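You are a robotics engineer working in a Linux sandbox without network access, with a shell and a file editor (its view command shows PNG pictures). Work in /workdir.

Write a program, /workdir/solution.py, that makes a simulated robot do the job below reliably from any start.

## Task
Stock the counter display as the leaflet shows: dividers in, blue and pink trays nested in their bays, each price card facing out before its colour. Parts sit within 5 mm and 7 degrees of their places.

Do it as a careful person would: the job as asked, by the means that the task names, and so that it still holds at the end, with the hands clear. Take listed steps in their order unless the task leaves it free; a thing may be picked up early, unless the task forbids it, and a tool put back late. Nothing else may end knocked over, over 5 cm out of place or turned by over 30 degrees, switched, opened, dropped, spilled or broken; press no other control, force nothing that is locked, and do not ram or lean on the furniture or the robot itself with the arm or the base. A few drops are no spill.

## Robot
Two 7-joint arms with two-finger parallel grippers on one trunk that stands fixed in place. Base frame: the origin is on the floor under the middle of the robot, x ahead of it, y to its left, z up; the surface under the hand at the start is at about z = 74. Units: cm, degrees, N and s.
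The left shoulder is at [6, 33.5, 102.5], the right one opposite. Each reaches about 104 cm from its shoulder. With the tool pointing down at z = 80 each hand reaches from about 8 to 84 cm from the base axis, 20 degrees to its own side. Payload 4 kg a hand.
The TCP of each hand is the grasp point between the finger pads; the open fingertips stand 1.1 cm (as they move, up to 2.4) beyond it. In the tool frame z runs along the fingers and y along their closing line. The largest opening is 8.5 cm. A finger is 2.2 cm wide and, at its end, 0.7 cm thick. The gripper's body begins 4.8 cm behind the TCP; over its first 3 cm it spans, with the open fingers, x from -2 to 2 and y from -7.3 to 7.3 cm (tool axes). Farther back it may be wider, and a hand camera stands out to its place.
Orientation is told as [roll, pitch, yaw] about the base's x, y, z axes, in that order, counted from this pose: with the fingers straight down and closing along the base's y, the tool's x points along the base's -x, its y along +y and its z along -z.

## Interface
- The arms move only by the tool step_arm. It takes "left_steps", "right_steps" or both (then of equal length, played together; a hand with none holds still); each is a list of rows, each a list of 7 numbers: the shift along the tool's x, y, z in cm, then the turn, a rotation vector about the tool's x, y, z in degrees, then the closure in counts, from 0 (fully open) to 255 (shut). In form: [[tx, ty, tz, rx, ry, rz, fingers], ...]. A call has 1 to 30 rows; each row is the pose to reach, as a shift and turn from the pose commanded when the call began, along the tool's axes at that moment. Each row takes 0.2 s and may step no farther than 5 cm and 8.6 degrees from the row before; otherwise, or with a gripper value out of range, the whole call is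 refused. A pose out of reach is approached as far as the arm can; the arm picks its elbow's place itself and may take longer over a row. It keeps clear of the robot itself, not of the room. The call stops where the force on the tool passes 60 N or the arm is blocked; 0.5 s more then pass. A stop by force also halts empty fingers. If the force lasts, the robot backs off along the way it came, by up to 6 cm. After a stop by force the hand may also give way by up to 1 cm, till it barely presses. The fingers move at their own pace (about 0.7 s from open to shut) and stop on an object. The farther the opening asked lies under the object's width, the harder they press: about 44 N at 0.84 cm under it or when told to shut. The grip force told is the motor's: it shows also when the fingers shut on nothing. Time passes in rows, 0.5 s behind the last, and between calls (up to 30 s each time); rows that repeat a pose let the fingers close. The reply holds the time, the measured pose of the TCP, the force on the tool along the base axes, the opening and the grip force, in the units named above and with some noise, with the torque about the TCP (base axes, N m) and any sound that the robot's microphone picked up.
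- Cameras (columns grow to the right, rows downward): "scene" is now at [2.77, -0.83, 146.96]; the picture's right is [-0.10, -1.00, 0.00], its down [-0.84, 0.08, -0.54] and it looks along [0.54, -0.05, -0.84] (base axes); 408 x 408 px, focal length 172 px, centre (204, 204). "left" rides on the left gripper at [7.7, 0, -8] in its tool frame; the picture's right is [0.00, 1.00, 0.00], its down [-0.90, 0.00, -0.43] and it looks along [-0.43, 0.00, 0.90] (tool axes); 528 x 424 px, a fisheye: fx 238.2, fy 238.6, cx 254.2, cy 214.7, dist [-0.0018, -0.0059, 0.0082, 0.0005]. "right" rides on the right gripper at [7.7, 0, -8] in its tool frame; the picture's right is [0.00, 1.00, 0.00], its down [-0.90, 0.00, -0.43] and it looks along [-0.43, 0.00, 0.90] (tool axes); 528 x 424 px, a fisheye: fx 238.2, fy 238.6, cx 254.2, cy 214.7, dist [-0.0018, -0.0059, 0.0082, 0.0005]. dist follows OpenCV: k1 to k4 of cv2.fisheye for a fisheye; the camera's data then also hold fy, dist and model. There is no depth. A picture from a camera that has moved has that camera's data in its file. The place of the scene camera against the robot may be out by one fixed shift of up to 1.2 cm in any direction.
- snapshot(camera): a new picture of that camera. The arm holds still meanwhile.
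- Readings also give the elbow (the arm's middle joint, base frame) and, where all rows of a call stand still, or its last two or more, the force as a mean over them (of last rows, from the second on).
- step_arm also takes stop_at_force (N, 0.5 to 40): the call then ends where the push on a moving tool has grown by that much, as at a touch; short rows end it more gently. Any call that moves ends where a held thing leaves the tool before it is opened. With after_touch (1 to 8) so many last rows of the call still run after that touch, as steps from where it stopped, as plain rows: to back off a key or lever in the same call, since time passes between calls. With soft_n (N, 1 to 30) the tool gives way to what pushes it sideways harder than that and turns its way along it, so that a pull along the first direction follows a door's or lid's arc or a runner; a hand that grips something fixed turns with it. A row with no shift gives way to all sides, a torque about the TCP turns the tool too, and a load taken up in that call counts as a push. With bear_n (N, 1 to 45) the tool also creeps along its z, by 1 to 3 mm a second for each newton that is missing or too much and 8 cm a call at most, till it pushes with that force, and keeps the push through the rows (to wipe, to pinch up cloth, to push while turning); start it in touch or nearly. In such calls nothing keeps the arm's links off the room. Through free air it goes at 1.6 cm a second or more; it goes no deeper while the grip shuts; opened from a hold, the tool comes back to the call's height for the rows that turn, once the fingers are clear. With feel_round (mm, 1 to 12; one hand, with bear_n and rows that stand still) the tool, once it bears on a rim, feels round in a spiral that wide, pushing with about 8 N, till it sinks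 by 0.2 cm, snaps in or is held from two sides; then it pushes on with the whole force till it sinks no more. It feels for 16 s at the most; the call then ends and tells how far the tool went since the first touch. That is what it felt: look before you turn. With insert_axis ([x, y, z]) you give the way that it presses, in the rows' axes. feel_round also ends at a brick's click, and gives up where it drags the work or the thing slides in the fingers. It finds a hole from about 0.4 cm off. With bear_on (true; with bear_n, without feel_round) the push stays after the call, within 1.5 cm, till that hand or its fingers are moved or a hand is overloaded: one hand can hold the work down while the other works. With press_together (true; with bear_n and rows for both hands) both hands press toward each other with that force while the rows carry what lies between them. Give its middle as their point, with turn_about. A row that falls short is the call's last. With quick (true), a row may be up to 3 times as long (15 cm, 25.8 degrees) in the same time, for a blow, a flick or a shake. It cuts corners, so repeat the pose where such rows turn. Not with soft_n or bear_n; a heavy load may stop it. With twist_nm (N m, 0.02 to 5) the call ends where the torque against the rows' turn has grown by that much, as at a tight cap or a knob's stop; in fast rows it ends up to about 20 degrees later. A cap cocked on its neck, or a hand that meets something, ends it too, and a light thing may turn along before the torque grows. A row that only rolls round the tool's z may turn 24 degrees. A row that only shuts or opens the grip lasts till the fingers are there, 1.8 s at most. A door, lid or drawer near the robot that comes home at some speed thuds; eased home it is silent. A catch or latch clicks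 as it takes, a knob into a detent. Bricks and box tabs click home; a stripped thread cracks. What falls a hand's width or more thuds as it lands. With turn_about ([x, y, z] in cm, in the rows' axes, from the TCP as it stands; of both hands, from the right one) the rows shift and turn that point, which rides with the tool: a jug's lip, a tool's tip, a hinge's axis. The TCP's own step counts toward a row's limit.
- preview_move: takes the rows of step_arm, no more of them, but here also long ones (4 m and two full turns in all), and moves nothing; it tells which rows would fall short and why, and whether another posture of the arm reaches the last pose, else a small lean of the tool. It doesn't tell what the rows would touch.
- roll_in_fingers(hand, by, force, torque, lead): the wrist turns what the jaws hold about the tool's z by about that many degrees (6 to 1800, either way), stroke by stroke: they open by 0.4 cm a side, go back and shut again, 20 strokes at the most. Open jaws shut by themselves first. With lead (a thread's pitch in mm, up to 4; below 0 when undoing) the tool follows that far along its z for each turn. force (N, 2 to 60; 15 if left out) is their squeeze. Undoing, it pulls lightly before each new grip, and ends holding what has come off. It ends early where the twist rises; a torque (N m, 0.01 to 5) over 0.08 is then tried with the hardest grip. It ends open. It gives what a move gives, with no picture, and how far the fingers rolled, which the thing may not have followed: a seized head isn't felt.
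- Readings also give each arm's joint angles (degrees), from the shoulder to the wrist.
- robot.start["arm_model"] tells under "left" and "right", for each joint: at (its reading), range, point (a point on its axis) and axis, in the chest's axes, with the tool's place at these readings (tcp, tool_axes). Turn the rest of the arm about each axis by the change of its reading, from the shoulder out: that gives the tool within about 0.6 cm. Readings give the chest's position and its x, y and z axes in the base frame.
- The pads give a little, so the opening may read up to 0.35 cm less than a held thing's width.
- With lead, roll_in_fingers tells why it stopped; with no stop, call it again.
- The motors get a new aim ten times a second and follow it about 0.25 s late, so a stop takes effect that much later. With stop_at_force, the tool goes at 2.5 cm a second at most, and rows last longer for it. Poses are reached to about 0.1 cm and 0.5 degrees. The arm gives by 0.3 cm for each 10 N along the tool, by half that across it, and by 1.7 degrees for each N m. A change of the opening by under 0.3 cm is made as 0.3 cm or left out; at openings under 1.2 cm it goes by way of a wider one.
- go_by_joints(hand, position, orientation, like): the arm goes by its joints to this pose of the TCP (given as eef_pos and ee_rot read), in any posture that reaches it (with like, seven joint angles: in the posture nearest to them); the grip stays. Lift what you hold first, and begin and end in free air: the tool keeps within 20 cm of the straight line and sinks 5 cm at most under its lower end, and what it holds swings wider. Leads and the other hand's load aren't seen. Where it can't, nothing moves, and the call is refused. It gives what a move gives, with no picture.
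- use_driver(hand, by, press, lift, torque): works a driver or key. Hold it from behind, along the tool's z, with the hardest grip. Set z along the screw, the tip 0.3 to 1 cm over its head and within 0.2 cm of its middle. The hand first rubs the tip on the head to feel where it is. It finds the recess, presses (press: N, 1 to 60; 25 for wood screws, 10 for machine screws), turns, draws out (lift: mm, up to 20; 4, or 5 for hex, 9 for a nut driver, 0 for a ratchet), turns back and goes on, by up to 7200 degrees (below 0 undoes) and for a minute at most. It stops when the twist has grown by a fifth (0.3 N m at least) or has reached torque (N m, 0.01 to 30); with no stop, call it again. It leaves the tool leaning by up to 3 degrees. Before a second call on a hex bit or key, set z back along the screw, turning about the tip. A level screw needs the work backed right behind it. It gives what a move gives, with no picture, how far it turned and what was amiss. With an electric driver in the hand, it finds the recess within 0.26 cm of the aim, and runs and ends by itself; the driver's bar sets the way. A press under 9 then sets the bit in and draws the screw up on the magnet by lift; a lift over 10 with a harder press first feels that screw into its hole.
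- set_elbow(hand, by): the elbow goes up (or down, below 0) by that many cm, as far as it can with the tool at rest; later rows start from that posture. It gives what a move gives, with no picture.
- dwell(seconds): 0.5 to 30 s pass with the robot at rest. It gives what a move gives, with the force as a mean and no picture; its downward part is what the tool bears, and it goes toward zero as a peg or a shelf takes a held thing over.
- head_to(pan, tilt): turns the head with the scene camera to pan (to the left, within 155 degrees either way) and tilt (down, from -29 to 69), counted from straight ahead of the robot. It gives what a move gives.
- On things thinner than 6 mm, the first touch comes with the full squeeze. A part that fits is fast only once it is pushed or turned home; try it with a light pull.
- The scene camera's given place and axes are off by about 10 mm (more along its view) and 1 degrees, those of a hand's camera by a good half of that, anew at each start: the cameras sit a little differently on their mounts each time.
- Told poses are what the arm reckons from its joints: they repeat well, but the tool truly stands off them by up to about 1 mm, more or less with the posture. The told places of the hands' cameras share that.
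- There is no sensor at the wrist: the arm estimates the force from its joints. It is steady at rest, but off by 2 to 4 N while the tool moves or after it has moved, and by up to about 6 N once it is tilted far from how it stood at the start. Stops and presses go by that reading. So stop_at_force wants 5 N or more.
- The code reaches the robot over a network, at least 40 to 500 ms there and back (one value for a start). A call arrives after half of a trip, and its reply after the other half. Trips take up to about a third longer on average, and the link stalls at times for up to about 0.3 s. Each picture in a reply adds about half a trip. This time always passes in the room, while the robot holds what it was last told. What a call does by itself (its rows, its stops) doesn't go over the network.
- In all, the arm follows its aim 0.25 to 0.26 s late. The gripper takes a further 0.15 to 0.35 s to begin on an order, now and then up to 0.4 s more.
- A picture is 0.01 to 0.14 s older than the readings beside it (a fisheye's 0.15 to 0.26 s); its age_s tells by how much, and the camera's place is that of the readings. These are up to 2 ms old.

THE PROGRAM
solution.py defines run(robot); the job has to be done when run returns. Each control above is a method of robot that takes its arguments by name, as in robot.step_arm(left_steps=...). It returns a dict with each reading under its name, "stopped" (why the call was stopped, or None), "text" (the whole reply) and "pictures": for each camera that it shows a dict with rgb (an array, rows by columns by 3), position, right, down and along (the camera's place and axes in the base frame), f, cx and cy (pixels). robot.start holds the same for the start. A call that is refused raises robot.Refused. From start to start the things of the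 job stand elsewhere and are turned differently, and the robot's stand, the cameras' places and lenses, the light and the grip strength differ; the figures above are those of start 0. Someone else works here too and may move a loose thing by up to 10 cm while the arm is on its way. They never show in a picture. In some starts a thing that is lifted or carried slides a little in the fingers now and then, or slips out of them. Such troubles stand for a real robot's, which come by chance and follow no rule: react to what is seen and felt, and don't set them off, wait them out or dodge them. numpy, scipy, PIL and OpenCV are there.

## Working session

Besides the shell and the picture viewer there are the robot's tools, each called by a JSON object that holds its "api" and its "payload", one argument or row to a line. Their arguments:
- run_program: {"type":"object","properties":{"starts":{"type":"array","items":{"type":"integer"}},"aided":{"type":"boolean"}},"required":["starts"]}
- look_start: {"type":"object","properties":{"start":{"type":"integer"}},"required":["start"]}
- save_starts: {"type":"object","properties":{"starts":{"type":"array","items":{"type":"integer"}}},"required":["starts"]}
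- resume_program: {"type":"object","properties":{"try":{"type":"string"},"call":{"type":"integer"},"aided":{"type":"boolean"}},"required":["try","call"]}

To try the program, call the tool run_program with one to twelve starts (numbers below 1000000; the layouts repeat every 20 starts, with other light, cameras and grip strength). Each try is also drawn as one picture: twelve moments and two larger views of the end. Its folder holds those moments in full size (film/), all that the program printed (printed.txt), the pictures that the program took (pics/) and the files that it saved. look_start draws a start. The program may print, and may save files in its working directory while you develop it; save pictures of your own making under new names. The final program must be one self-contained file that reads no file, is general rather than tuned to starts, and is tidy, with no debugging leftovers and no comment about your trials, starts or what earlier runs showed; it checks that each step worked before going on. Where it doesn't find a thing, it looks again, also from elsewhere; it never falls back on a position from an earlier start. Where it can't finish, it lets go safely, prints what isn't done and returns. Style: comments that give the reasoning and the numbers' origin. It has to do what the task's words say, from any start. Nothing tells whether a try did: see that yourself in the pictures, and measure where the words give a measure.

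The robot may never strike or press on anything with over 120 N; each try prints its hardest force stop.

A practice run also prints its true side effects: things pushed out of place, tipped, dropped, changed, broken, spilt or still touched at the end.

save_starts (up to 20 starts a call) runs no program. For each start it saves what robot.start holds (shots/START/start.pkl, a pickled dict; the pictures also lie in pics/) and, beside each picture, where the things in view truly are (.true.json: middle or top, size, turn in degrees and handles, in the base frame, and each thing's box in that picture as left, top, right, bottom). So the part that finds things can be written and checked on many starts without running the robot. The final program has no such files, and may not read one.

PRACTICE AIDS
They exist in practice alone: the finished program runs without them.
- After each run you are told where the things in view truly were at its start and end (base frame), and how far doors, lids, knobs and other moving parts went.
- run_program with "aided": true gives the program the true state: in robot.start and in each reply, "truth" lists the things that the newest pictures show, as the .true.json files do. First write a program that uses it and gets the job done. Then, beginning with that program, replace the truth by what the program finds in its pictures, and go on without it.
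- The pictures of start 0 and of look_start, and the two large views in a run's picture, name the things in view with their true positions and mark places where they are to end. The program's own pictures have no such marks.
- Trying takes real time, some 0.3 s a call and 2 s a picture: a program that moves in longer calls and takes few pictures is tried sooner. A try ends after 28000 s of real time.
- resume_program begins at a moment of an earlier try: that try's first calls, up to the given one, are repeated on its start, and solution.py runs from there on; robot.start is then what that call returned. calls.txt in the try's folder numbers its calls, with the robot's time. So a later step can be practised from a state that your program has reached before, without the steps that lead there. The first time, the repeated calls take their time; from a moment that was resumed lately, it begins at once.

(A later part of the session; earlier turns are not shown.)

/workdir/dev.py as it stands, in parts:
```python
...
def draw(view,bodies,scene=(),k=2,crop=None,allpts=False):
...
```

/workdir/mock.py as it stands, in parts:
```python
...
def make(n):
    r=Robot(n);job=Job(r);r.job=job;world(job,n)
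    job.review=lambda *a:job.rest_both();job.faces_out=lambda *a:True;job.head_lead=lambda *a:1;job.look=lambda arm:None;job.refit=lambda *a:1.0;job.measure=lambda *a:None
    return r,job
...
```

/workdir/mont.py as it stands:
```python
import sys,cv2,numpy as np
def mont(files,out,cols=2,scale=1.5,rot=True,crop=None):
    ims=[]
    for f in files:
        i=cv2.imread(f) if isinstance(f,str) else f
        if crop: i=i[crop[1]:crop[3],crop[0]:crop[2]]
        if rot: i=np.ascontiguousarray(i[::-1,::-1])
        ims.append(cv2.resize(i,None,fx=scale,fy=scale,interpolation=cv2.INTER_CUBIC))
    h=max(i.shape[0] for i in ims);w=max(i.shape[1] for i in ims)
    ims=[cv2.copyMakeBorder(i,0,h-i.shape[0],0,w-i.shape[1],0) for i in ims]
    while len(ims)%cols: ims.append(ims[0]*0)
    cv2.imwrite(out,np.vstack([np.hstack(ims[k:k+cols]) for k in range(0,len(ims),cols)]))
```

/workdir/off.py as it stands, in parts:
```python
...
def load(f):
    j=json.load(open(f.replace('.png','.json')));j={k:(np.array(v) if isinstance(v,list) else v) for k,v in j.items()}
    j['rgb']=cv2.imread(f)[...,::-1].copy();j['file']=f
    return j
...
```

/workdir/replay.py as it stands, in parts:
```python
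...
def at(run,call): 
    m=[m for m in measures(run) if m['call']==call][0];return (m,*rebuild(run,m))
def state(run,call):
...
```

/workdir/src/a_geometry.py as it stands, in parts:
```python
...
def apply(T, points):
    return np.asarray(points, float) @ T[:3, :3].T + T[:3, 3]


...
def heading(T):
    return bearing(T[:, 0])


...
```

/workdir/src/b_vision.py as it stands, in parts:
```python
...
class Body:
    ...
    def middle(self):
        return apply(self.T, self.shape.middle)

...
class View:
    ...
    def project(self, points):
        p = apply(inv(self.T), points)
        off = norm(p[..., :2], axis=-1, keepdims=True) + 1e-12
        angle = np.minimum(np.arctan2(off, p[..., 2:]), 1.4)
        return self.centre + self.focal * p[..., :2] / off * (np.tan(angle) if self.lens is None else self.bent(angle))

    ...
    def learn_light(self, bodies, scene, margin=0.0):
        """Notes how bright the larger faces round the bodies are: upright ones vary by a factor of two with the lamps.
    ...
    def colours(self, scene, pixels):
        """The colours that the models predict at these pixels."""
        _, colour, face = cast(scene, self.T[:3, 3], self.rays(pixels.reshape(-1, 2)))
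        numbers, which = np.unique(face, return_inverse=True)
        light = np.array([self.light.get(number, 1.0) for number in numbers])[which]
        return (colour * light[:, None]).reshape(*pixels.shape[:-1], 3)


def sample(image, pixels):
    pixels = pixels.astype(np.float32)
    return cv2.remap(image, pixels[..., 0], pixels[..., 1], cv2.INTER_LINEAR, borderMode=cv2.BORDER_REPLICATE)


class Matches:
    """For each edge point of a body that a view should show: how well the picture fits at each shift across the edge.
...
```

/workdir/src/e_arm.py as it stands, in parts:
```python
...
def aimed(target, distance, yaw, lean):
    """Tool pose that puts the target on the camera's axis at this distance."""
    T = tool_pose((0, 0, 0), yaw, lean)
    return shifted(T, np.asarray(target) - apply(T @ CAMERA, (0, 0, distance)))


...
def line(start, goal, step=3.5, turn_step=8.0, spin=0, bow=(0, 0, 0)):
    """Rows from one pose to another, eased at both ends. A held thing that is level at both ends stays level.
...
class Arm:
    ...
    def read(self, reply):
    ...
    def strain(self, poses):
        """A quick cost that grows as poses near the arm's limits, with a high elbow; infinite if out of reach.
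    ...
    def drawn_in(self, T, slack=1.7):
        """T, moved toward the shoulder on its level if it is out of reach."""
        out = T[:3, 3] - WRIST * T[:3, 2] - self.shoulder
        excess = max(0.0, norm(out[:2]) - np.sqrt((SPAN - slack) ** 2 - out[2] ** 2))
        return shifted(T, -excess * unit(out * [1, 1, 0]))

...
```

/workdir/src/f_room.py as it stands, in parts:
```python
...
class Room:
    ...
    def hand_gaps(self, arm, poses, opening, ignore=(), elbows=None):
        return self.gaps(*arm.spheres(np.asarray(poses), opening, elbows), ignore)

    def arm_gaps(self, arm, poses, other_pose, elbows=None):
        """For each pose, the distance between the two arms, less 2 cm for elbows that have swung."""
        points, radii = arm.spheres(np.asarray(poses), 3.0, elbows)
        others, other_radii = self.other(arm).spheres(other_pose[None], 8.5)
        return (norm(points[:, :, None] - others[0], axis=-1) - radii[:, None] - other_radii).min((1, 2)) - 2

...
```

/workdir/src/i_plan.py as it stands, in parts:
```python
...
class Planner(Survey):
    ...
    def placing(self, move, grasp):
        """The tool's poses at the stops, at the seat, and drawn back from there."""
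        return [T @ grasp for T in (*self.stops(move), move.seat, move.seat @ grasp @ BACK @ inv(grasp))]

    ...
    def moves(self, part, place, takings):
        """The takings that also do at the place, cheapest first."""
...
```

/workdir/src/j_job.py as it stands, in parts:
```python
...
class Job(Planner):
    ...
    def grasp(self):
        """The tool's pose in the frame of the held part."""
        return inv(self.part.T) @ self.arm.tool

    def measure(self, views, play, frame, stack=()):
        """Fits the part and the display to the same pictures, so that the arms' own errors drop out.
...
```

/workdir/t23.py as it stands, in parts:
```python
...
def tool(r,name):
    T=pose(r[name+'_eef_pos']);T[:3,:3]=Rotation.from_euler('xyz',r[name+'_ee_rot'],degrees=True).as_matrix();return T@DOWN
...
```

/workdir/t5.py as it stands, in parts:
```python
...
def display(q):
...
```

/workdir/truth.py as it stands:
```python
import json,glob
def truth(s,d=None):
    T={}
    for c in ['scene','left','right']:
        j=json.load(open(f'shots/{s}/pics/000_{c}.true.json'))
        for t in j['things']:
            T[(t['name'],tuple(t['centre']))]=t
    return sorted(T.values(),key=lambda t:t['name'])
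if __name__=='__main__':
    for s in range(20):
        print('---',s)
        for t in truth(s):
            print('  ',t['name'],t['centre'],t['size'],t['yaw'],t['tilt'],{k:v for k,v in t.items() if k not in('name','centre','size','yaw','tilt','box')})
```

```bash
cd /workdir; cat > t75.py <<'E'
from replay import *
ims=[]
for run,call in (('034_start432',578),('034_start435',721)):
    m,job,V,st=at(run,call)
    for v in V: v.learn_light([job.part],job.bodies,0)
    job.arm=job.arms[0];job.measure(V,m['play'],m['frame'])
    for v in V: ims.append(draw(v,[job.part],job.bodies,k=4,crop=(job.part.middle(),300)))
cv2.imwrite('v/a.png',np.hstack(ims))
E
python3 t75.py; cat > t76.py <<'E'
from mock import *
import replay
run='034_start439'
S=pickle.load(open(f'runs/{run}/states.pkl','rb'));tr=pickle.load(open(f'runs/{run}/trace.pkl','rb'));print(list(S))
call=345
r,job=make(19);j2=replay.state(run,call);job.bodies=j2.bodies;job.places=j2.places;job.cards=j2.cards;job.display,job.top=j2.display,j2.top;job.table=j2.table;job.part=j2.part
rd=[t for t in tr if t[0]<=call][-1][2];r.state.update(rd)
for a in job.arms: a.read(r.state);a.sent=a.tool;print(a.name,a.tool[:3,3],a.tool[:3,2],a.joints,a.elbow)
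job.arm=job.arms[1];helper=job.arms[0];pl=job.places[8];part=job.part
m=[m for m in job.moves(part,pl,[(job.arm,part.kind.grasps[42],0)])];print(len(m));m=m[0]
poses=job.placing(m,job.grasp());course=[T for a, b in zip(poses, poses[1:]) for T in line(a, b, 5, 15)];target=apply(part.T,(0,0,1))
for distance, turn, lean in itertools.product((27, 32, 38, 44), (87, 70, 105,50,125), (33, 20,45)):
    T = helper.drawn_in(aimed(target, distance, heading(job.display.T) - turn * helper.side, lean), 2.7)
    print(distance,turn,lean,T[:3,3].round(),'strain %.1f gap %.1f room %.1f'%(helper.strain([T]),job.arm_gaps(job.arm,[poses[0],*course],T).min(),job.hand_gaps(helper,[T],8.5)[0]))
E
python3 t76.py
```

```text
[76, 102, 141, 170, 201, 230, 258, 292, 322, 345, 371, 389, 413, 430, 453, 470, 494, 513, 539, 557, 581, 614, 627, 658, 684, 725]
left [ 30.    43.98 108.05] [-0.     0.004 -1.   ] [ 10.4  -8.3  29.9 106.8   4.5  80.4  78.3] [  0.4   34.71 144.2 ]
right [ 45.52 -12.88  88.53] [-0.002 -0.466 -0.885] [ 38.8  40.5  -3.8  85.9  23.6  74.7 -52.9] [ 27.6  -16.3  134.49]
2
27 87 33 [45. -6. 97.] strain 0.3 gap -8.4 room 7.4
27 87 20 [45. -9. 99.] strain 0.3 gap -9.8 room 10.0
27 87 45 [45. -4. 94.] strain 0.3 gap -6.0 room 7.4
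27 70 33 [41. -7. 97.] strain 0.3 gap -6.6 room 7.4
27 70 20 [ 42. -10.  99.] strain 0.6 gap -10.7 room 10.0
27 70 45 [41. -5. 94.] strain 0.4 gap -3.8 room 5.6
27 105 33 [49. -7. 97.] strain 0.4 gap -8.8 room 7.4
27 105 20 [48. -9. 99.] strain 0.4 gap -8.3 room 10.0
27 105 45 [49. -5. 94.] strain 0.3 gap -7.3 room 6.0
27 50 33 [38. -9. 97.] strain 3.0 gap -3.6 room 7.4
27 50 20 [ 40. -11.  99.] strain 2.3 gap -9.2 room 10.0
27 50 45 [36. -7. 94.] strain 2.3 gap -1.5 room 4.6
27 125 33 [53. -8. 97.] strain 0.6 gap -7.6 room 7.4
27 125 20 [ 51. -11.  99.] strain 0.7 gap -5.9 room 10.0
27 125 45 [54. -7. 94.] strain 0.6 gap -5.2 room 4.6
32 87 33 [45. -2. 99.] strain 0.3 gap -7.8 room 10.7
32 87 20 [ 45.  -6. 103.] strain 0.4 gap -11.4 room 13.5
32 87 45 [45.  1. 96.] strain 0.3 gap -4.0 room 10.5
32 70 33 [40. -3. 99.] strain 0.3 gap -4.2 room 10.0
32 70 20 [ 41.  -6. 103.] strain 0.5 gap -9.6 room 13.5
32 70 45 [39. -0. 96.] strain 0.4 gap -0.7 room 9.7
32 105 33 [50. -2. 99.] strain 0.4 gap -7.5 room 10.0
32 105 20 [ 49.  -6. 103.] strain 0.4 gap -8.5 room 13.5
32 105 45 [50.  0. 96.] strain 0.4 gap -4.7 room 10.5
32 50 33 [35. -6. 99.] strain 2.5 gap -0.1 room 10.1
32 50 20 [ 37.  -9. 103.] strain 2.3 gap -6.9 room 13.5
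32 50 45 [33. -4. 96.] strain 2.7 gap 2.0 room 7.3
32 125 33 [55. -5. 99.] strain 0.7 gap -4.8 room 10.1
32 125 20 [ 53.  -8. 103.] strain 0.9 gap -5.2 room 13.5
32 125 45 [56. -3. 96.] strain 0.8 gap -3.8 room 7.3
38 87 33 [ 44.   3. 103.] strain 0.3 gap -5.4 room 14.7
38 87 20 [ 45.  -1. 107.] strain 0.4 gap -9.7 room 17.6
38 87 45 [44.  6. 98.] strain 0.3 gap -0.5 room 12.5
38 70 33 [ 38.   2. 103.] strain 0.3 gap -2.2 room 13.2
38 70 20 [ 40.  -2. 107.] strain 0.4 gap -8.5 room 17.6
38 70 45 [37.  5. 98.] strain 0.5 gap 3.4 room 15.0
38 105 33 [ 51.   2. 103.] strain 0.4 gap -5.7 room 13.9
38 105 20 [ 50.  -2. 107.] strain 0.5 gap -6.4 room 17.6
38 105 45 [52.  5. 98.] strain 0.4 gap -0.8 room 12.5
38 50 33 [ 32.  -2. 103.] strain 1.8 gap 1.7 room 13.2
38 50 20 [ 35.  -5. 107.] strain 2.3 gap -5.4 room 17.6
38 50 45 [30.  1. 98.] strain 7.0 gap 7.5 room 10.6
38 125 33 [ 58.  -1. 103.] strain 1.1 gap -2.9 room 11.0
38 125 20 [ 55.  -4. 107.] strain 1.4 gap -4.8 room 17.6
38 125 45 [60.  2. 98.] strain 1.2 gap -0.4 room 5.0
44 87 33 [ 44.   8. 106.] strain 0.3 gap -2.9 room 19.8
44 87 20 [ 44.   3. 111.] strain 0.4 gap -6.6 room 21.8
44 87 45 [ 44.  12. 100.] strain 0.4 gap 3.4 room 14.5
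44 70 33 [ 36.   7. 106.] strain 0.3 gap 0.8 room 17.0
44 70 20 [ 38.   2. 111.] strain 0.4 gap -6.4 room 21.8
44 70 45 [ 35.  10. 100.] strain 0.7 gap 7.6 room 17.1
44 105 33 [ 52.   7. 106.] strain 0.5 gap -3.0 room 18.0
44 105 20 [ 51.   2. 111.] strain 0.6 gap -5.8 room 21.8
44 105 45 [ 53.  11. 100.] strain 0.4 gap 3.3 room 13.6
44 50 33 [ 28.   2. 106.] strain 1.8 gap 4.9 room 16.3
44 50 20 [ 32.  -2. 111.] strain 2.3 gap -4.1 room 21.8
44 50 45 [ 26.   5. 100.] strain inf gap 12.4 room 14.3
44 125 33 [ 59.   4. 106.] strain 1.6 gap 1.0 room 11.0
44 125 20 [ 55.   1. 111.] strain 1.7 gap -6.0 room 19.6
44 125 45 [ 61.   7. 100.] strain 1.7 gap 4.0 room 4.2
```

View /workdir/v/a.png

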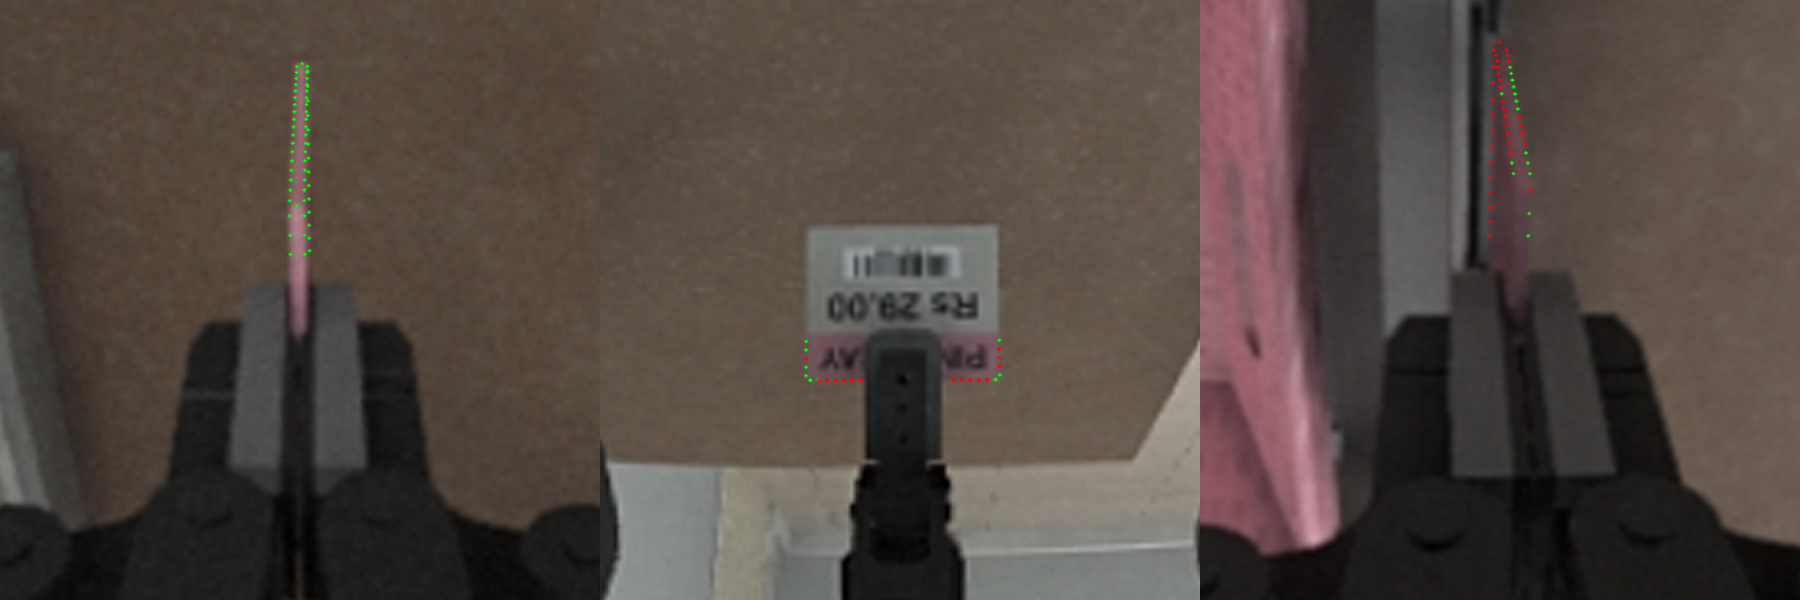

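```bash
cd /workdir; sed -n 1,285p src/b_vision.py
```

```text
# ---------------------------------------------------------------- models and their fit to pictures

# Colours of level faces in the pictures, averaged over different lights.
TINTS = {"table": (98, 82, 70), "grey": (152, 150, 145), "blue": (116, 160, 177), "pink": (202, 138, 150),
         "green": (70, 110, 82), "wood": (135, 105, 76)}
UNKNOWN = (np.nan,) * 3      # colour of solids that only hide things


class Solid:
    """A convex, evenly coloured piece of a model."""

    def __init__(self, corners, colour):
        self.corners, self.colour = np.array(corners, float), np.array(colour, float)
        planes = ConvexHull(self.corners).equations
        self.planes = planes[np.unique(planes.round(5) + 0.0, axis=0, return_index=True)[1]]
        self.centre = self.corners.mean(0)
        self.radius = norm(self.corners - self.centre, axis=1).max()

    def edges(self):
        on = abs(self.corners @ self.planes[:, :3].T + self.planes[:, 3]) < 1e-4
        return [self.corners[[i, j]] for i, j in itertools.combinations(range(len(on)), 2) if (on[i] & on[j]).sum() > 1]


def box(xs, ys, zs, colour):
    return Solid(list(itertools.product(xs, ys, zs)), colour)


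def edge_samples(solids, spacing):
    """Points spaced along the solids' edges, and the edges' directions there."""
    samples = {}
    for a, b in (edge for solid in solids for edge in solid.edges()):
        count = int(norm(b - a) / spacing + 0.5)
        for k in range(count):
            point = a + (b - a) * (k + 0.5) / count
            samples[tuple(point.round(2))] = (point, unit(b - a))
    return np.array(list(samples.values())).transpose(1, 0, 2)


class Shape:
    """Solids for matching with pictures, coarser hulls for keeping clear of things, and paint that only gives colour."""

    def __init__(self, solids, spacing, hulls=None, paint=()):
        self.solids, self.hulls = [*solids, *paint], hulls or solids
        self.points, self.tangents = edge_samples(solids, spacing)
        self.outline = np.vstack([edge_samples(self.hulls, 2.0)[0], *(hull.corners for hull in self.hulls)])
        self.middle = (self.outline.min(0) + self.outline.max(0)) / 2


class Body:
    """A shape at a pose."""
    count = itertools.count(1)

    def __init__(self, shape, T, name=""):
        self.shape, self.T, self.name, self.number = shape, T, name, next(Body.count)

    def middle(self):
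        return apply(self.T, self.shape.middle)

    def miss(self, goal):
        """How far it is from a pose: cm at its middle, and degrees."""
        return norm(self.middle() - apply(goal, self.shape.middle)), norm(six(inv(goal) @ self.T)[3:])


def cast(bodies, origin, rays):
    """Distance to the first solid along each ray, its colour there and a number for that face (0 for the table).

    Upright faces get about 60 % of the light.
    """
    depth, face = np.full(len(rays), np.inf), np.zeros(len(rays), int)
    colour = np.full((len(rays), 3), TINTS["table"], float)
    for body in bodies:
        start, local = apply(inv(body.T), origin), rays @ body.T[:3, :3]
        for number, solid in enumerate(body.shape.solids):
            to = solid.centre - start
            ahead = local @ to
            near = np.flatnonzero((to @ to - ahead ** 2 < solid.radius ** 2) & (ahead > -solid.radius))
            if not len(near):
                continue
            slope = local[near] @ solid.planes[:, :3].T + 1e-12
            t = -(solid.planes[:, :3] @ start + solid.planes[:, 3]) / slope
            entering = np.where(slope < 0, t, -np.inf)
            enter = entering.max(1)
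            hit = (enter < np.where(slope > 0, t, np.inf).min(1)) & (enter > 0) & (enter < depth[near])
            up, plane = solid.planes[:, :3] @ body.T[2, :3], entering[hit].argmax(1)
            depth[near[hit]], face[near[hit]] = enter[hit], (body.number * 100 + number) * 100 + plane
            colour[near[hit]] = np.outer(0.6 + 0.4 * up[plane], solid.colour)
    return depth, colour, face


class View:
    """A picture with its camera. `hiding` holds the bodies of the robot that are in its way."""

    def __init__(self, picture, arm=None):
        self.rgb = picture["rgb"].astype(np.float32)
        self.focal = np.array([picture["f"], picture.get("fy", picture["f"])])
        self.centre = np.array([picture["cx"], picture["cy"]])
        self.lens = picture.get("dist")
        self.told = pose(picture["position"])
        axes = np.array([picture["right"], picture["down"], picture["along"]]).T
        self.told[:3, :3] = Rotation.from_matrix(axes).as_matrix()
        self.arm, self.hiding, self.tints, self.light = arm, [], None, {}
        self.T = self.told @ arm.mount if arm else self.told

    def bent(self, angle):
        return angle * np.polyval([*self.lens[::-1], 1], angle ** 2)

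    def project(self, points):
        p = apply(inv(self.T), points)
        off = norm(p[..., :2], axis=-1, keepdims=True) + 1e-12
        angle = np.minimum(np.arctan2(off, p[..., 2:]), 1.4)
        return self.centre + self.focal * p[..., :2] / off * (np.tan(angle) if self.lens is None else self.bent(angle))

    def rays(self, pixels):
        p = (pixels - self.centre) / self.focal
        off = norm(p, axis=-1, keepdims=True) + 1e-12
        angle = np.arctan(off) if self.lens is None else off * off / self.bent(off)
        return np.concatenate([np.sin(angle) * p / off, np.cos(angle)], -1) @ self.T[:3, :3].T

    def shows(self, pixels, margin=3):
        """Which pixels lie in the picture; a fisheye's image circle is 250 px in radius."""
        inside = ((pixels > margin) & (pixels < np.array(self.rgb.shape[1::-1]) - 1 - margin)).all(-1)
        return inside if self.lens is None else inside & (norm(pixels - self.centre, axis=-1) < 246 - margin)

    def grid(self, step):
        return np.stack(np.meshgrid(*(np.arange(0, n, step) + (step - 1) / 2 for n in self.rgb.shape[1::-1])), -1)

    def learn_light(self, bodies, scene, margin=0.0):
        """Notes how bright the larger faces round the bodies are: upright ones vary by a factor of two with the lamps.

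        Only pixels that lie `margin` px inside a face count, since the models may still be that far off.
        """
        outline = self.project(np.vstack([apply(body.T, body.shape.outline) for body in bodies]))
        low, high = np.clip([outline.min(0) - 15, outline.max(0) + 15], [0, 0], self.rgb.shape[1::-1])
        step = max(3.0, np.sqrt(np.prod(high - low) / 4000))
        pixels = np.stack(np.meshgrid(*(np.arange(a, b + 1, step) for a, b in zip(low, high))), -1)
        _, colour, face = cast([*scene, *self.hiding], self.T[:3, 3], self.rays(pixels.reshape(-1, 2)))
        face, size = face.reshape(pixels.shape[:2]), 1 + 2 * round(max(margin, 0) / step)
        ratio = sample(self.rgb, pixels).sum(-1) / colour.sum(1).reshape(face.shape)
        usable = self.shows(pixels) & np.isfinite(ratio)
        inner = usable & (minimum_filter(face, size) == maximum_filter(face, size))
        self.light = {number: np.clip(np.median(ratio[inner & (face == number)]) / np.median(ratio[usable]), 0.5, 1.6)
                      for number, count in zip(*np.unique(face[inner], return_counts=True)) if count > 5}

    def colours(self, scene, pixels):
        """The colours that the models predict at these pixels."""
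        _, colour, face = cast(scene, self.T[:3, 3], self.rays(pixels.reshape(-1, 2)))
        numbers, which = np.unique(face, return_inverse=True)
        light = np.array([self.light.get(number, 1.0) for number in numbers])[which]
        return (colour * light[:, None]).reshape(*pixels.shape[:-1], 3)


def sample(image, pixels):
    pixels = pixels.astype(np.float32)
    return cv2.remap(image, pixels[..., 0], pixels[..., 1], cv2.INTER_LINEAR, borderMode=cv2.BORDER_REPLICATE)


class Matches:
    """For each edge point of a body that a view should show: how well the picture fits at each shift across the edge.

    The colours across the edge are predicted by casting rays at the models, so close parallel edges (a plate is
    3 px thick) are matched as one pattern. Slopes of colour are compared, which makes the light's level irrelevant.
    """

    def __init__(self, view, body, scene, reach):
        self.view, self.body = view, body
        scene, eye = [body, *(other for other in scene if other is not body), *view.hiding], view.T[:3, 3]
        points, tangents = apply(body.T, body.shape.points), body.shape.tangents @ body.T[:3, :3].T
        pixels = view.project(points)
        along = (view.project(points + 0.01 * tangents) - pixels) / 0.01
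        distance = norm(points - eye, axis=1)
        keep = view.shows(pixels, 6) & (norm(along, axis=1) * distance > 0.3 * view.focal[0])
        keep[keep] = cast(scene, eye, unit(points[keep] - eye))[0] > distance[keep] - 0.05
        self.index = np.flatnonzero(keep)
        points, pixels, along = points[keep], pixels[keep], unit(along[keep])
        across = along[:, ::-1] * [1, -1]

        pitch = 0.5 if reach <= 5 else 1.0                          # px between the samples of a profile
        offsets = (np.arange(-11, 11) + 0.5) * pitch
        model = view.colours(scene, pixels[:, None] + offsets[:, None] * across[:, None])
        keep = norm(np.diff(model, axis=1)[:, 10], axis=1) > 12     # an edge needs contrast, and known colours
        keep &= np.isfinite(model).all((1, 2))
        self.index, self.points = self.index[keep], points[keep]
        pixels, along, across, model = pixels[keep], along[keep], across[keep], model[keep]

        extra = int(reach / pitch)
        self.shifts = np.arange(-extra, extra + 1) * pitch
        self.score = np.zeros((len(pixels), len(self.shifts)))
        self.gradient = np.stack([((view.project(self.points + 0.01 * axis) - pixels) * across).sum(1) / 0.01
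                                  for axis in np.eye(3)], 1)        # px across the edge for each cm
        if not len(pixels):
            return
        offsets = (np.arange(-11 - extra, 11 + extra) + 0.5) * pitch
        line = pixels[:, None] + offsets[:, None] * across[:, None]
        seen = np.mean([sample(view.rgb, line + k * along[:, None]) for k in (-2, -1, 0, 1, 2)], axis=0)
        seen = gaussian_filter1d(np.diff(seen, axis=1), 1.0 if pitch < 1 else 1.5, axis=1)
        model = gaussian_filter1d(np.diff(model, axis=1), 2.0, axis=1, mode="constant")
        window = np.exp(-0.5 * (np.arange(-10, 11) / 4.5) ** 2)
        seen = sliding_window_view(seen, 21, axis=1)
        model_power = np.einsum("nwc,w->n", model ** 2, window)[:, None]
        seen_power = np.einsum("nscw,w->ns", seen ** 2, window)
        floor = 0.02 * model_power + 4.0                            # keeps grain and faint texture from scoring
        self.score = np.einsum("nscw,nwc,w->ns", seen, model, window) / np.sqrt(model_power * (seen_power + floor))

    def nearest(self, expected, spread):
        """Shift and score of the best peak near the expected shifts."""
        left, middle, right = self.score[:, :-2], self.score[:, 1:-1], self.score[:, 2:]
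        peak = (middle >= left) & (middle > right) & (middle > 0.5)
        shifts = self.shifts[1:-1] + (self.shifts[1] - self.shifts[0]) * np.where(
            peak, 0.5 * (right - left) / (2 * middle - left - right + 1e-9), 0)
        merit = peak * middle * np.exp(-0.5 * ((shifts - expected[:, None]) / spread) ** 2)
        best = np.arange(len(merit)), merit.argmax(1)
        return shifts[best], (peak * middle)[best]

    def agreeing(self):
        """Which of the edge points the picture shows where the model has them."""
        shift, score = self.nearest(np.zeros(len(self.score)), 1.5)
        return (abs(shift) < 1.2) & (score > 0.55)


class Free:
    """Six unknowns of a fit: bodies or views shift and turn together by them, in one frame or each in its own.

    sigma (3 x cm, 3 x degrees) says how far that is likely to be.
    """

    def __init__(self, sigma, things, frame=None):
        self.sigma, self.things = np.array(sigma, float), things
        self.frames = [thing.T if frame is None else frame for thing in things]
        self.value = np.zeros(6)

    def slopes(self, matches):
        for thing, frame in zip(self.things, self.frames):
            if thing is matches.view or thing is matches.body:
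                lever = np.cross(matches.points - frame[:3, 3], matches.gradient)
                slopes = np.hstack([matches.gradient @ frame[:3, :3], np.radians(lever @ frame[:3, :3])])
                return slopes if thing is matches.body else -slopes
        return np.zeros((len(matches.points), 6))

    def step(self, by):
        self.value = self.value + by
        for thing, frame in zip(self.things, self.frames):
            thing.T = frame @ pose(by[:3], by[3:]) @ inv(frame) @ thing.T


SPREAD = 2 * qmc.Halton(6, scramble=False).random(25)[1:] - 1       # evenly spread guesses for six unknowns
RANDOM = np.random.default_rng(0)


def evolve(merit, crowd, rounds):
    """Differential evolution: improves a crowd of guesses (rows of numbers) and returns it, the best first."""
    merits, count = merit(crowd), len(crowd)
    for _ in range(rounds):
        leaders = crowd[RANDOM.choice(np.argsort(-merits)[:count // 5], count)]
        first, second = crowd[RANDOM.integers(count, size=(2, count))]
        trials = crowd + RANDOM.uniform(0.2, 0.9, (count, 1)) * (leaders - crowd + first - second)
        gains = merit(trials) - merits
        crowd, merits = np.where(gains[:, None] > 0, trials, crowd), merits + gains.clip(0)
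    return crowd[np.argsort(-merits)]


def best_overall(matches, J, sigma, so_far):
    """The change of the unknowns that suits the most edge points, sought over their whole range.

    Going only to the nearest edges would catch on the wrong one of several parallel edges.
    """
    change, shifts, thin = np.zeros(len(sigma)), matches[0].shifts, 1 + len(J) // 1500
    scores, J = np.vstack([m.score for m in matches])[::thin].clip(0) ** 3, J[::thin]
    loose = norm(J * sigma, axis=0) > 0.5 * np.sqrt(len(J))         # the others move the edges by under half a pixel
    if not loose.any():
        return change
    crowd, slopes = 1.3 * RANDOM.normal(size=(25 * loose.sum(), loose.sum())), (J * sigma)[:, loose].T
    for blur in (2.5, 1.5, 0.8):
        profiles = np.pad(gaussian_filter1d(scores, blur, axis=1) * np.hypot(blur, 1), ((0, 0), (1, 1)))

        def merit(guesses):
            at = np.clip(guesses @ slopes - shifts[0] + 1.5, 0, len(shifts) + 1).astype(int)
            return profiles[np.arange(len(J)), at].mean(1) - 0.003 * ((guesses + (so_far / sigma)[loose]) ** 2).sum(1)

        crowd = evolve(merit, crowd, 20)
    change[loose] = crowd[0] * sigma[loose]
    return change
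```

```bash
cd /workdir; cat > t75.py <<'E'
from replay import *
import dev
G=Job.measure.__globals__;_a=G['agreement']
def ag(views,body,scene):
    r=_a(views,body,scene)
    if body.name!='display': print('%.2f/%d'%(r,len(Matches(views[0],body,scene,3).points)),{k%10000:round(float(x),2) for k,x in views[0].light.items() if k//10000==body.number},end='  ')
    return r
G['agreement']=ag
for run,call in (('034_start432',578),('034_start435',721)):
    m,job,V,st=at(run,call)
    job.arm=job.arms[0];job.measure(V,m['play'],m['frame']);print('\n')
    v=V[-1];P=v.project(apply(job.part.T,[(-.09,1.8,2.9),(-.09,2.5,4.3),(-.09,4,2)]));print(sample(v.rgb,P[None])[0],v.colours(job.bodies,P))
E
python3 t75.py; for r in 029 030 032 034; do grep -h -A22 "choose (.* card" runs/${r}_*/log.txt | grep "held:" | sed -E 's/.*share ([0-9.]+)\/.* fits ([0-9]+).*/\1:\2/' | tr '\n' ' '; done
```

```text
0.58/85 {np.int64(0): 0.62, np.int64(100): 0.71}  0.58/85 {np.int64(0): 0.62, np.int64(100): 0.71}  0.58/85 {np.int64(0): 0.62, np.int64(100): 0.71}  0.60/85 {np.int64(0): 0.61, np.int64(100): 0.71}  0.58/85 {np.int64(0): 0.62, np.int64(100): 0.71}  0.32/85 {np.int64(0): 0.65, np.int64(100): 0.59}  0.60/85 {np.int64(0): 0.61, np.int64(100): 0.71}  0.58/84 {np.int64(0): 0.62, np.int64(100): 0.71}  0.58/85 {np.int64(0): 0.63, np.int64(100): 0.71}  0.58/85 {np.int64(0): 0.62, np.int64(100): 0.71}  0.30/83 {np.int64(0): 0.65, np.int64(100): 0.59}  0.58/84 {np.int64(0): 0.62, np.int64(100): 0.71}  0.19/78 {np.int64(0): 0.65, np.int64(100): 0.59}  0.60/85 {np.int64(0): 0.61, np.int64(100): 0.71}  0.58/85 {np.int64(0): 0.62, np.int64(100): 0.71}  0.20/83 {np.int64(0): 0.65, np.int64(100): 0.57}  0.30/79 {np.int64(0): 0.63, np.int64(100): 0.62}  0.58/84 {np.int64(0): 0.62, np.int64(100): 0.71}  0.60/85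 {np.int64(0): 0.62, np.int64(100): 0.71}  0.58/85 {np.int64(0): 0.62, np.int64(100): 0.71}  0.58/84 {np.int64(0): 0.62, np.int64(100): 0.71}  0.58/85 {np.int64(0): 0.62, np.int64(100): 0.71}  0.58/85 {np.int64(0): 0.62, np.int64(100): 0.71}  0.58/84 {np.int64(0): 0.62, np.int64(100): 0.71}  0.00/34 {np.int64(0): 0.67, np.int64(100): 0.54}  

[[119.719 120.719 119.719]
 [109.562  82.312  91.125]
 [100.68   86.711  76.711]] [[ 92.229  87.417  78.194]
 [109.645  74.906  81.42 ]
 [100.116  83.77   71.511]]
0.37/52 {np.int64(1): 0.9, np.int64(3): 0.5, np.int64(5): 0.77}  0.14/49 {np.int64(1): 0.91, np.int64(3): 0.5, np.int64(5): 0.8}  0.50/52 {np.int64(1): 0.92, np.int64(3): 0.5, np.int64(5): 0.74}  0.39/33 {np.int64(1): 0.87, np.int64(3): 0.5, np.int64(5): 0.81}  0.20/51 {np.int64(1): 0.9, np.int64(3): 0.5, np.int64(5): 0.8}  0.53/53 {np.int64(1): 0.92, np.int64(3): 0.5, np.int64(5): 0.74}  0.40/35 {np.int64(1): 0.85, np.int64(3): 0.5, np.int64(5): 0.8}  0.46/54 {np.int64(1): 0.92, np.int64(3): 0.5, np.int64(5): 0.76}  0.49/55 {np.int64(1): 0.92, np.int64(3): 0.5, np.int64(5): 0.74}  0.40/35 {np.int64(1): 0.85, np.int64(3): 0.5, np.int64(5): 0.83}  0.27/52 {np.int64(1): 0.88, np.int64(3): 0.5, np.int64(5): 0.78}  0.48/52 {np.int64(1): 0.92, np.int64(3): 0.5, np.int64(5): 0.75}  0.38/32 {np.int64(1): 0.86, np.int64(3): 0.5, np.int64(5): 0.82}  0.42/50 {np.int64(1): 0.9, np.int64(3): 0.5, np.int64(5): 0.79}  0.56/54 {np.int64(1): 0.94, np.int64(3): 0.5, np.int64(5): 0.75}  0.40/50 {np.int64(1): 0.9, np.int64(3): 0.5, np.int64(5): 0.81}  0.33/54 {np.int64(1): 0.9, np.int64(3): 0.5, np.int64(5): 0.76}  0.53/55 {np.int64(1): 0.92, np.int64(3): 0.5, np.int64(5): 0.74}  0.46/35 {np.int64(1): 0.86, np.int64(3): 0.5, np.int64(5): 0.84}  0.50/50 {np.int64(1): 0.88, np.int64(3): 0.5,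 np.int64(5): 0.79}  0.47/55 {np.int64(1): 0.92, np.int64(3): 0.5, np.int64(5): 0.74}  0.25/53 {np.int64(1): 0.88, np.int64(3): 0.5, np.int64(5): 0.81}  0.42/52 {np.int64(1): 0.9, np.int64(3): 0.5, np.int64(5): 0.76}  0.45/51 {np.int64(1): 0.92, np.int64(3): 0.51, np.int64(5): 0.75}  0.20/49 {np.int64(1): 0.88, np.int64(3): 0.5, np.int64(5): 0.81}  

[[52.875 51.578 49.312]
 [25.834 24.512 23.875]
 [27.416 26.447 26.082]] [[111.1    75.9    82.5  ]
 [111.1    75.9    82.5  ]
 [108.44   74.083  80.525]]
1.00:1 0.71:1 1.00:1 0.84:1 0.91:1 0.99:1 1.00:1 1.00:1 0.98:1 0.98:1 0.94:1 0.95:1 1.00:1 0.99:1 1.00:1 1.00:1 1.00:1 1.00:1 0.96:1 1.00:1 0.95:1 1.00:1 1.00:1 1.00:1 1.00:1 0.99:1 0.98:1 0.95:1 1.00:1 0.98:1 0.98:1 1.00:1 1.00:1 1.00:1 0.95:1 0.98:1 1.00:1 0.96:1 0.95:1 1.00:1 1.00:1 1.00:1 1.00:1 1.00:1 0.95:1 1.00:1 1.00:1 0.99:1 1.00:1 1.00:1 1.00:1 1.00:1 0.98:1 1.00:1 1.00:1 0.96:1 0.66:1 0.93:1 0.99:1 1.00:1 1.00:1 0.98:1 1.00:1 0.70:4 0.98:1 0.78:4 0.99:1 0.98:1 1.00:1 0.98:1 1.00:1 0.98:1 1.00:1 0.95:1 1.00:1 0.73:1 1.00:1 0.81:1 1.00:1 0.97:1 1.00:1 0.97:1 0.99:1 0.92:1 1.00:1 1.00:1 1.00:1 0.78:1 1.00:1 0.74:1 1.00:1 0.74:1 1.00:1 0.97:1 1.00:1 0.97:1 1.00:1 0.98:1 1.00:1 1.00:1 1.00:1 1.00:1 1.00:1 1.00:1 1.00:1 1.00:1 1.00:1 1.00:1 0.99:1 0.82:2 0.95:1 1.00:1 1.00:1 0.95:1 1.00:1 1.00:1 1.00:1 0.98:1 1.00:1 1.00:1 1.00:1 0.81:9 1.00:1 1.00:1 0.98:1 0.95:1 1.00:1 1.00:1 0.99:1 1.00:1 1.00:1 0.98:1 1.00:1 1.00:1 0.97:1 0.31:25 0.97:1 1.00:1 1.00:1 1.00:1 1.00:1 1.00:1 0.95:1 0.65:1 0.98:1 1.00:1 1.00:1 0.81:1 0.30:25 1.00:1 0.98:1 1.00:1 0.98:1 1.00:1 0.91:1 0.95:1 0.96:1 1.00:1 0.95:1 1.00:1 1.00:1 1.00:1 1.00:1 1.00:1 1.00:1 1.00:1 1.00:3 1.00:1 0.68:1 1.00:1 1.00:1 1.00:1 1.00:1 1.00:1 0.97:1 1.00:1 0.98:1 1.00:1 0.98:1 1.00:1 1.00:1 
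```

```bash
cd /workdir; ls; wc -l src/*; cat build.sh
```

```text
__pycache__
a.txt
b.txt
build.sh
dev.py
ed.py
ends.py
ev.sh
fit1.pkl
fit2.pkl
lg.sh
m.sh
mkexp.py
mock.py
mont.py
off.py
old
pics
replay.py
runs
shots
solution.py
src
start0
t10.py
t11.py
t12.py
t13.py
t14.py
t15.py
t16.py
t17.py
t18.py
t19.py
t20.py
t21.py
t22.py
t23.py
t24.py
t25.py
t26.py
t27.py
t28.py
t29.py
t30.py
t31.py
t32.py
t33.py
t34.py
t35.py
t36.py
t37.py
t38.py
t39.py
t40.py
t41.py
t42.py
t43.py
t44.py
t45.py
t46.py
t47.py
t48.py
t49.py
t5.py
t50.py
t51.py
t52.py
t53.py
t54.py
t55.py
t56.py
t57.py
t58.py
t59.py
t6.py
t60.py
t61.py
t62.py
t63.py
t64.py
t65.py
t66.py
t67.py
t68.py
t69.py
t7.py
t70.py
t71.py
t72.py
t73.py
t74.py
t75.py
t76.py
t8.py
t9.py
tail_dev.py
tail_survey.py
tr.sh
truth.py
v
v1.py
v2.py
v3.py
v4.py
v5.py
   69 src/a_geometry.py
  309 src/b_vision.py
   86 src/c_models.py
  119 src/d_search.py
  226 src/e_arm.py
  121 src/f_room.py
  104 src/g_parts.py
  305 src/h_survey.py
  226 src/i_plan.py
  293 src/j_job.py
   19 src/z_run.py
 1877 total
#!/bin/bash
# usage: build.sh [dev]  -> solution.py (dev appends the logging tail)
cd /workdir; cat src/[a-z]_*.py ${1:+tail_dev.py} > solution.py; python3 -m py_compile solution.py
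```

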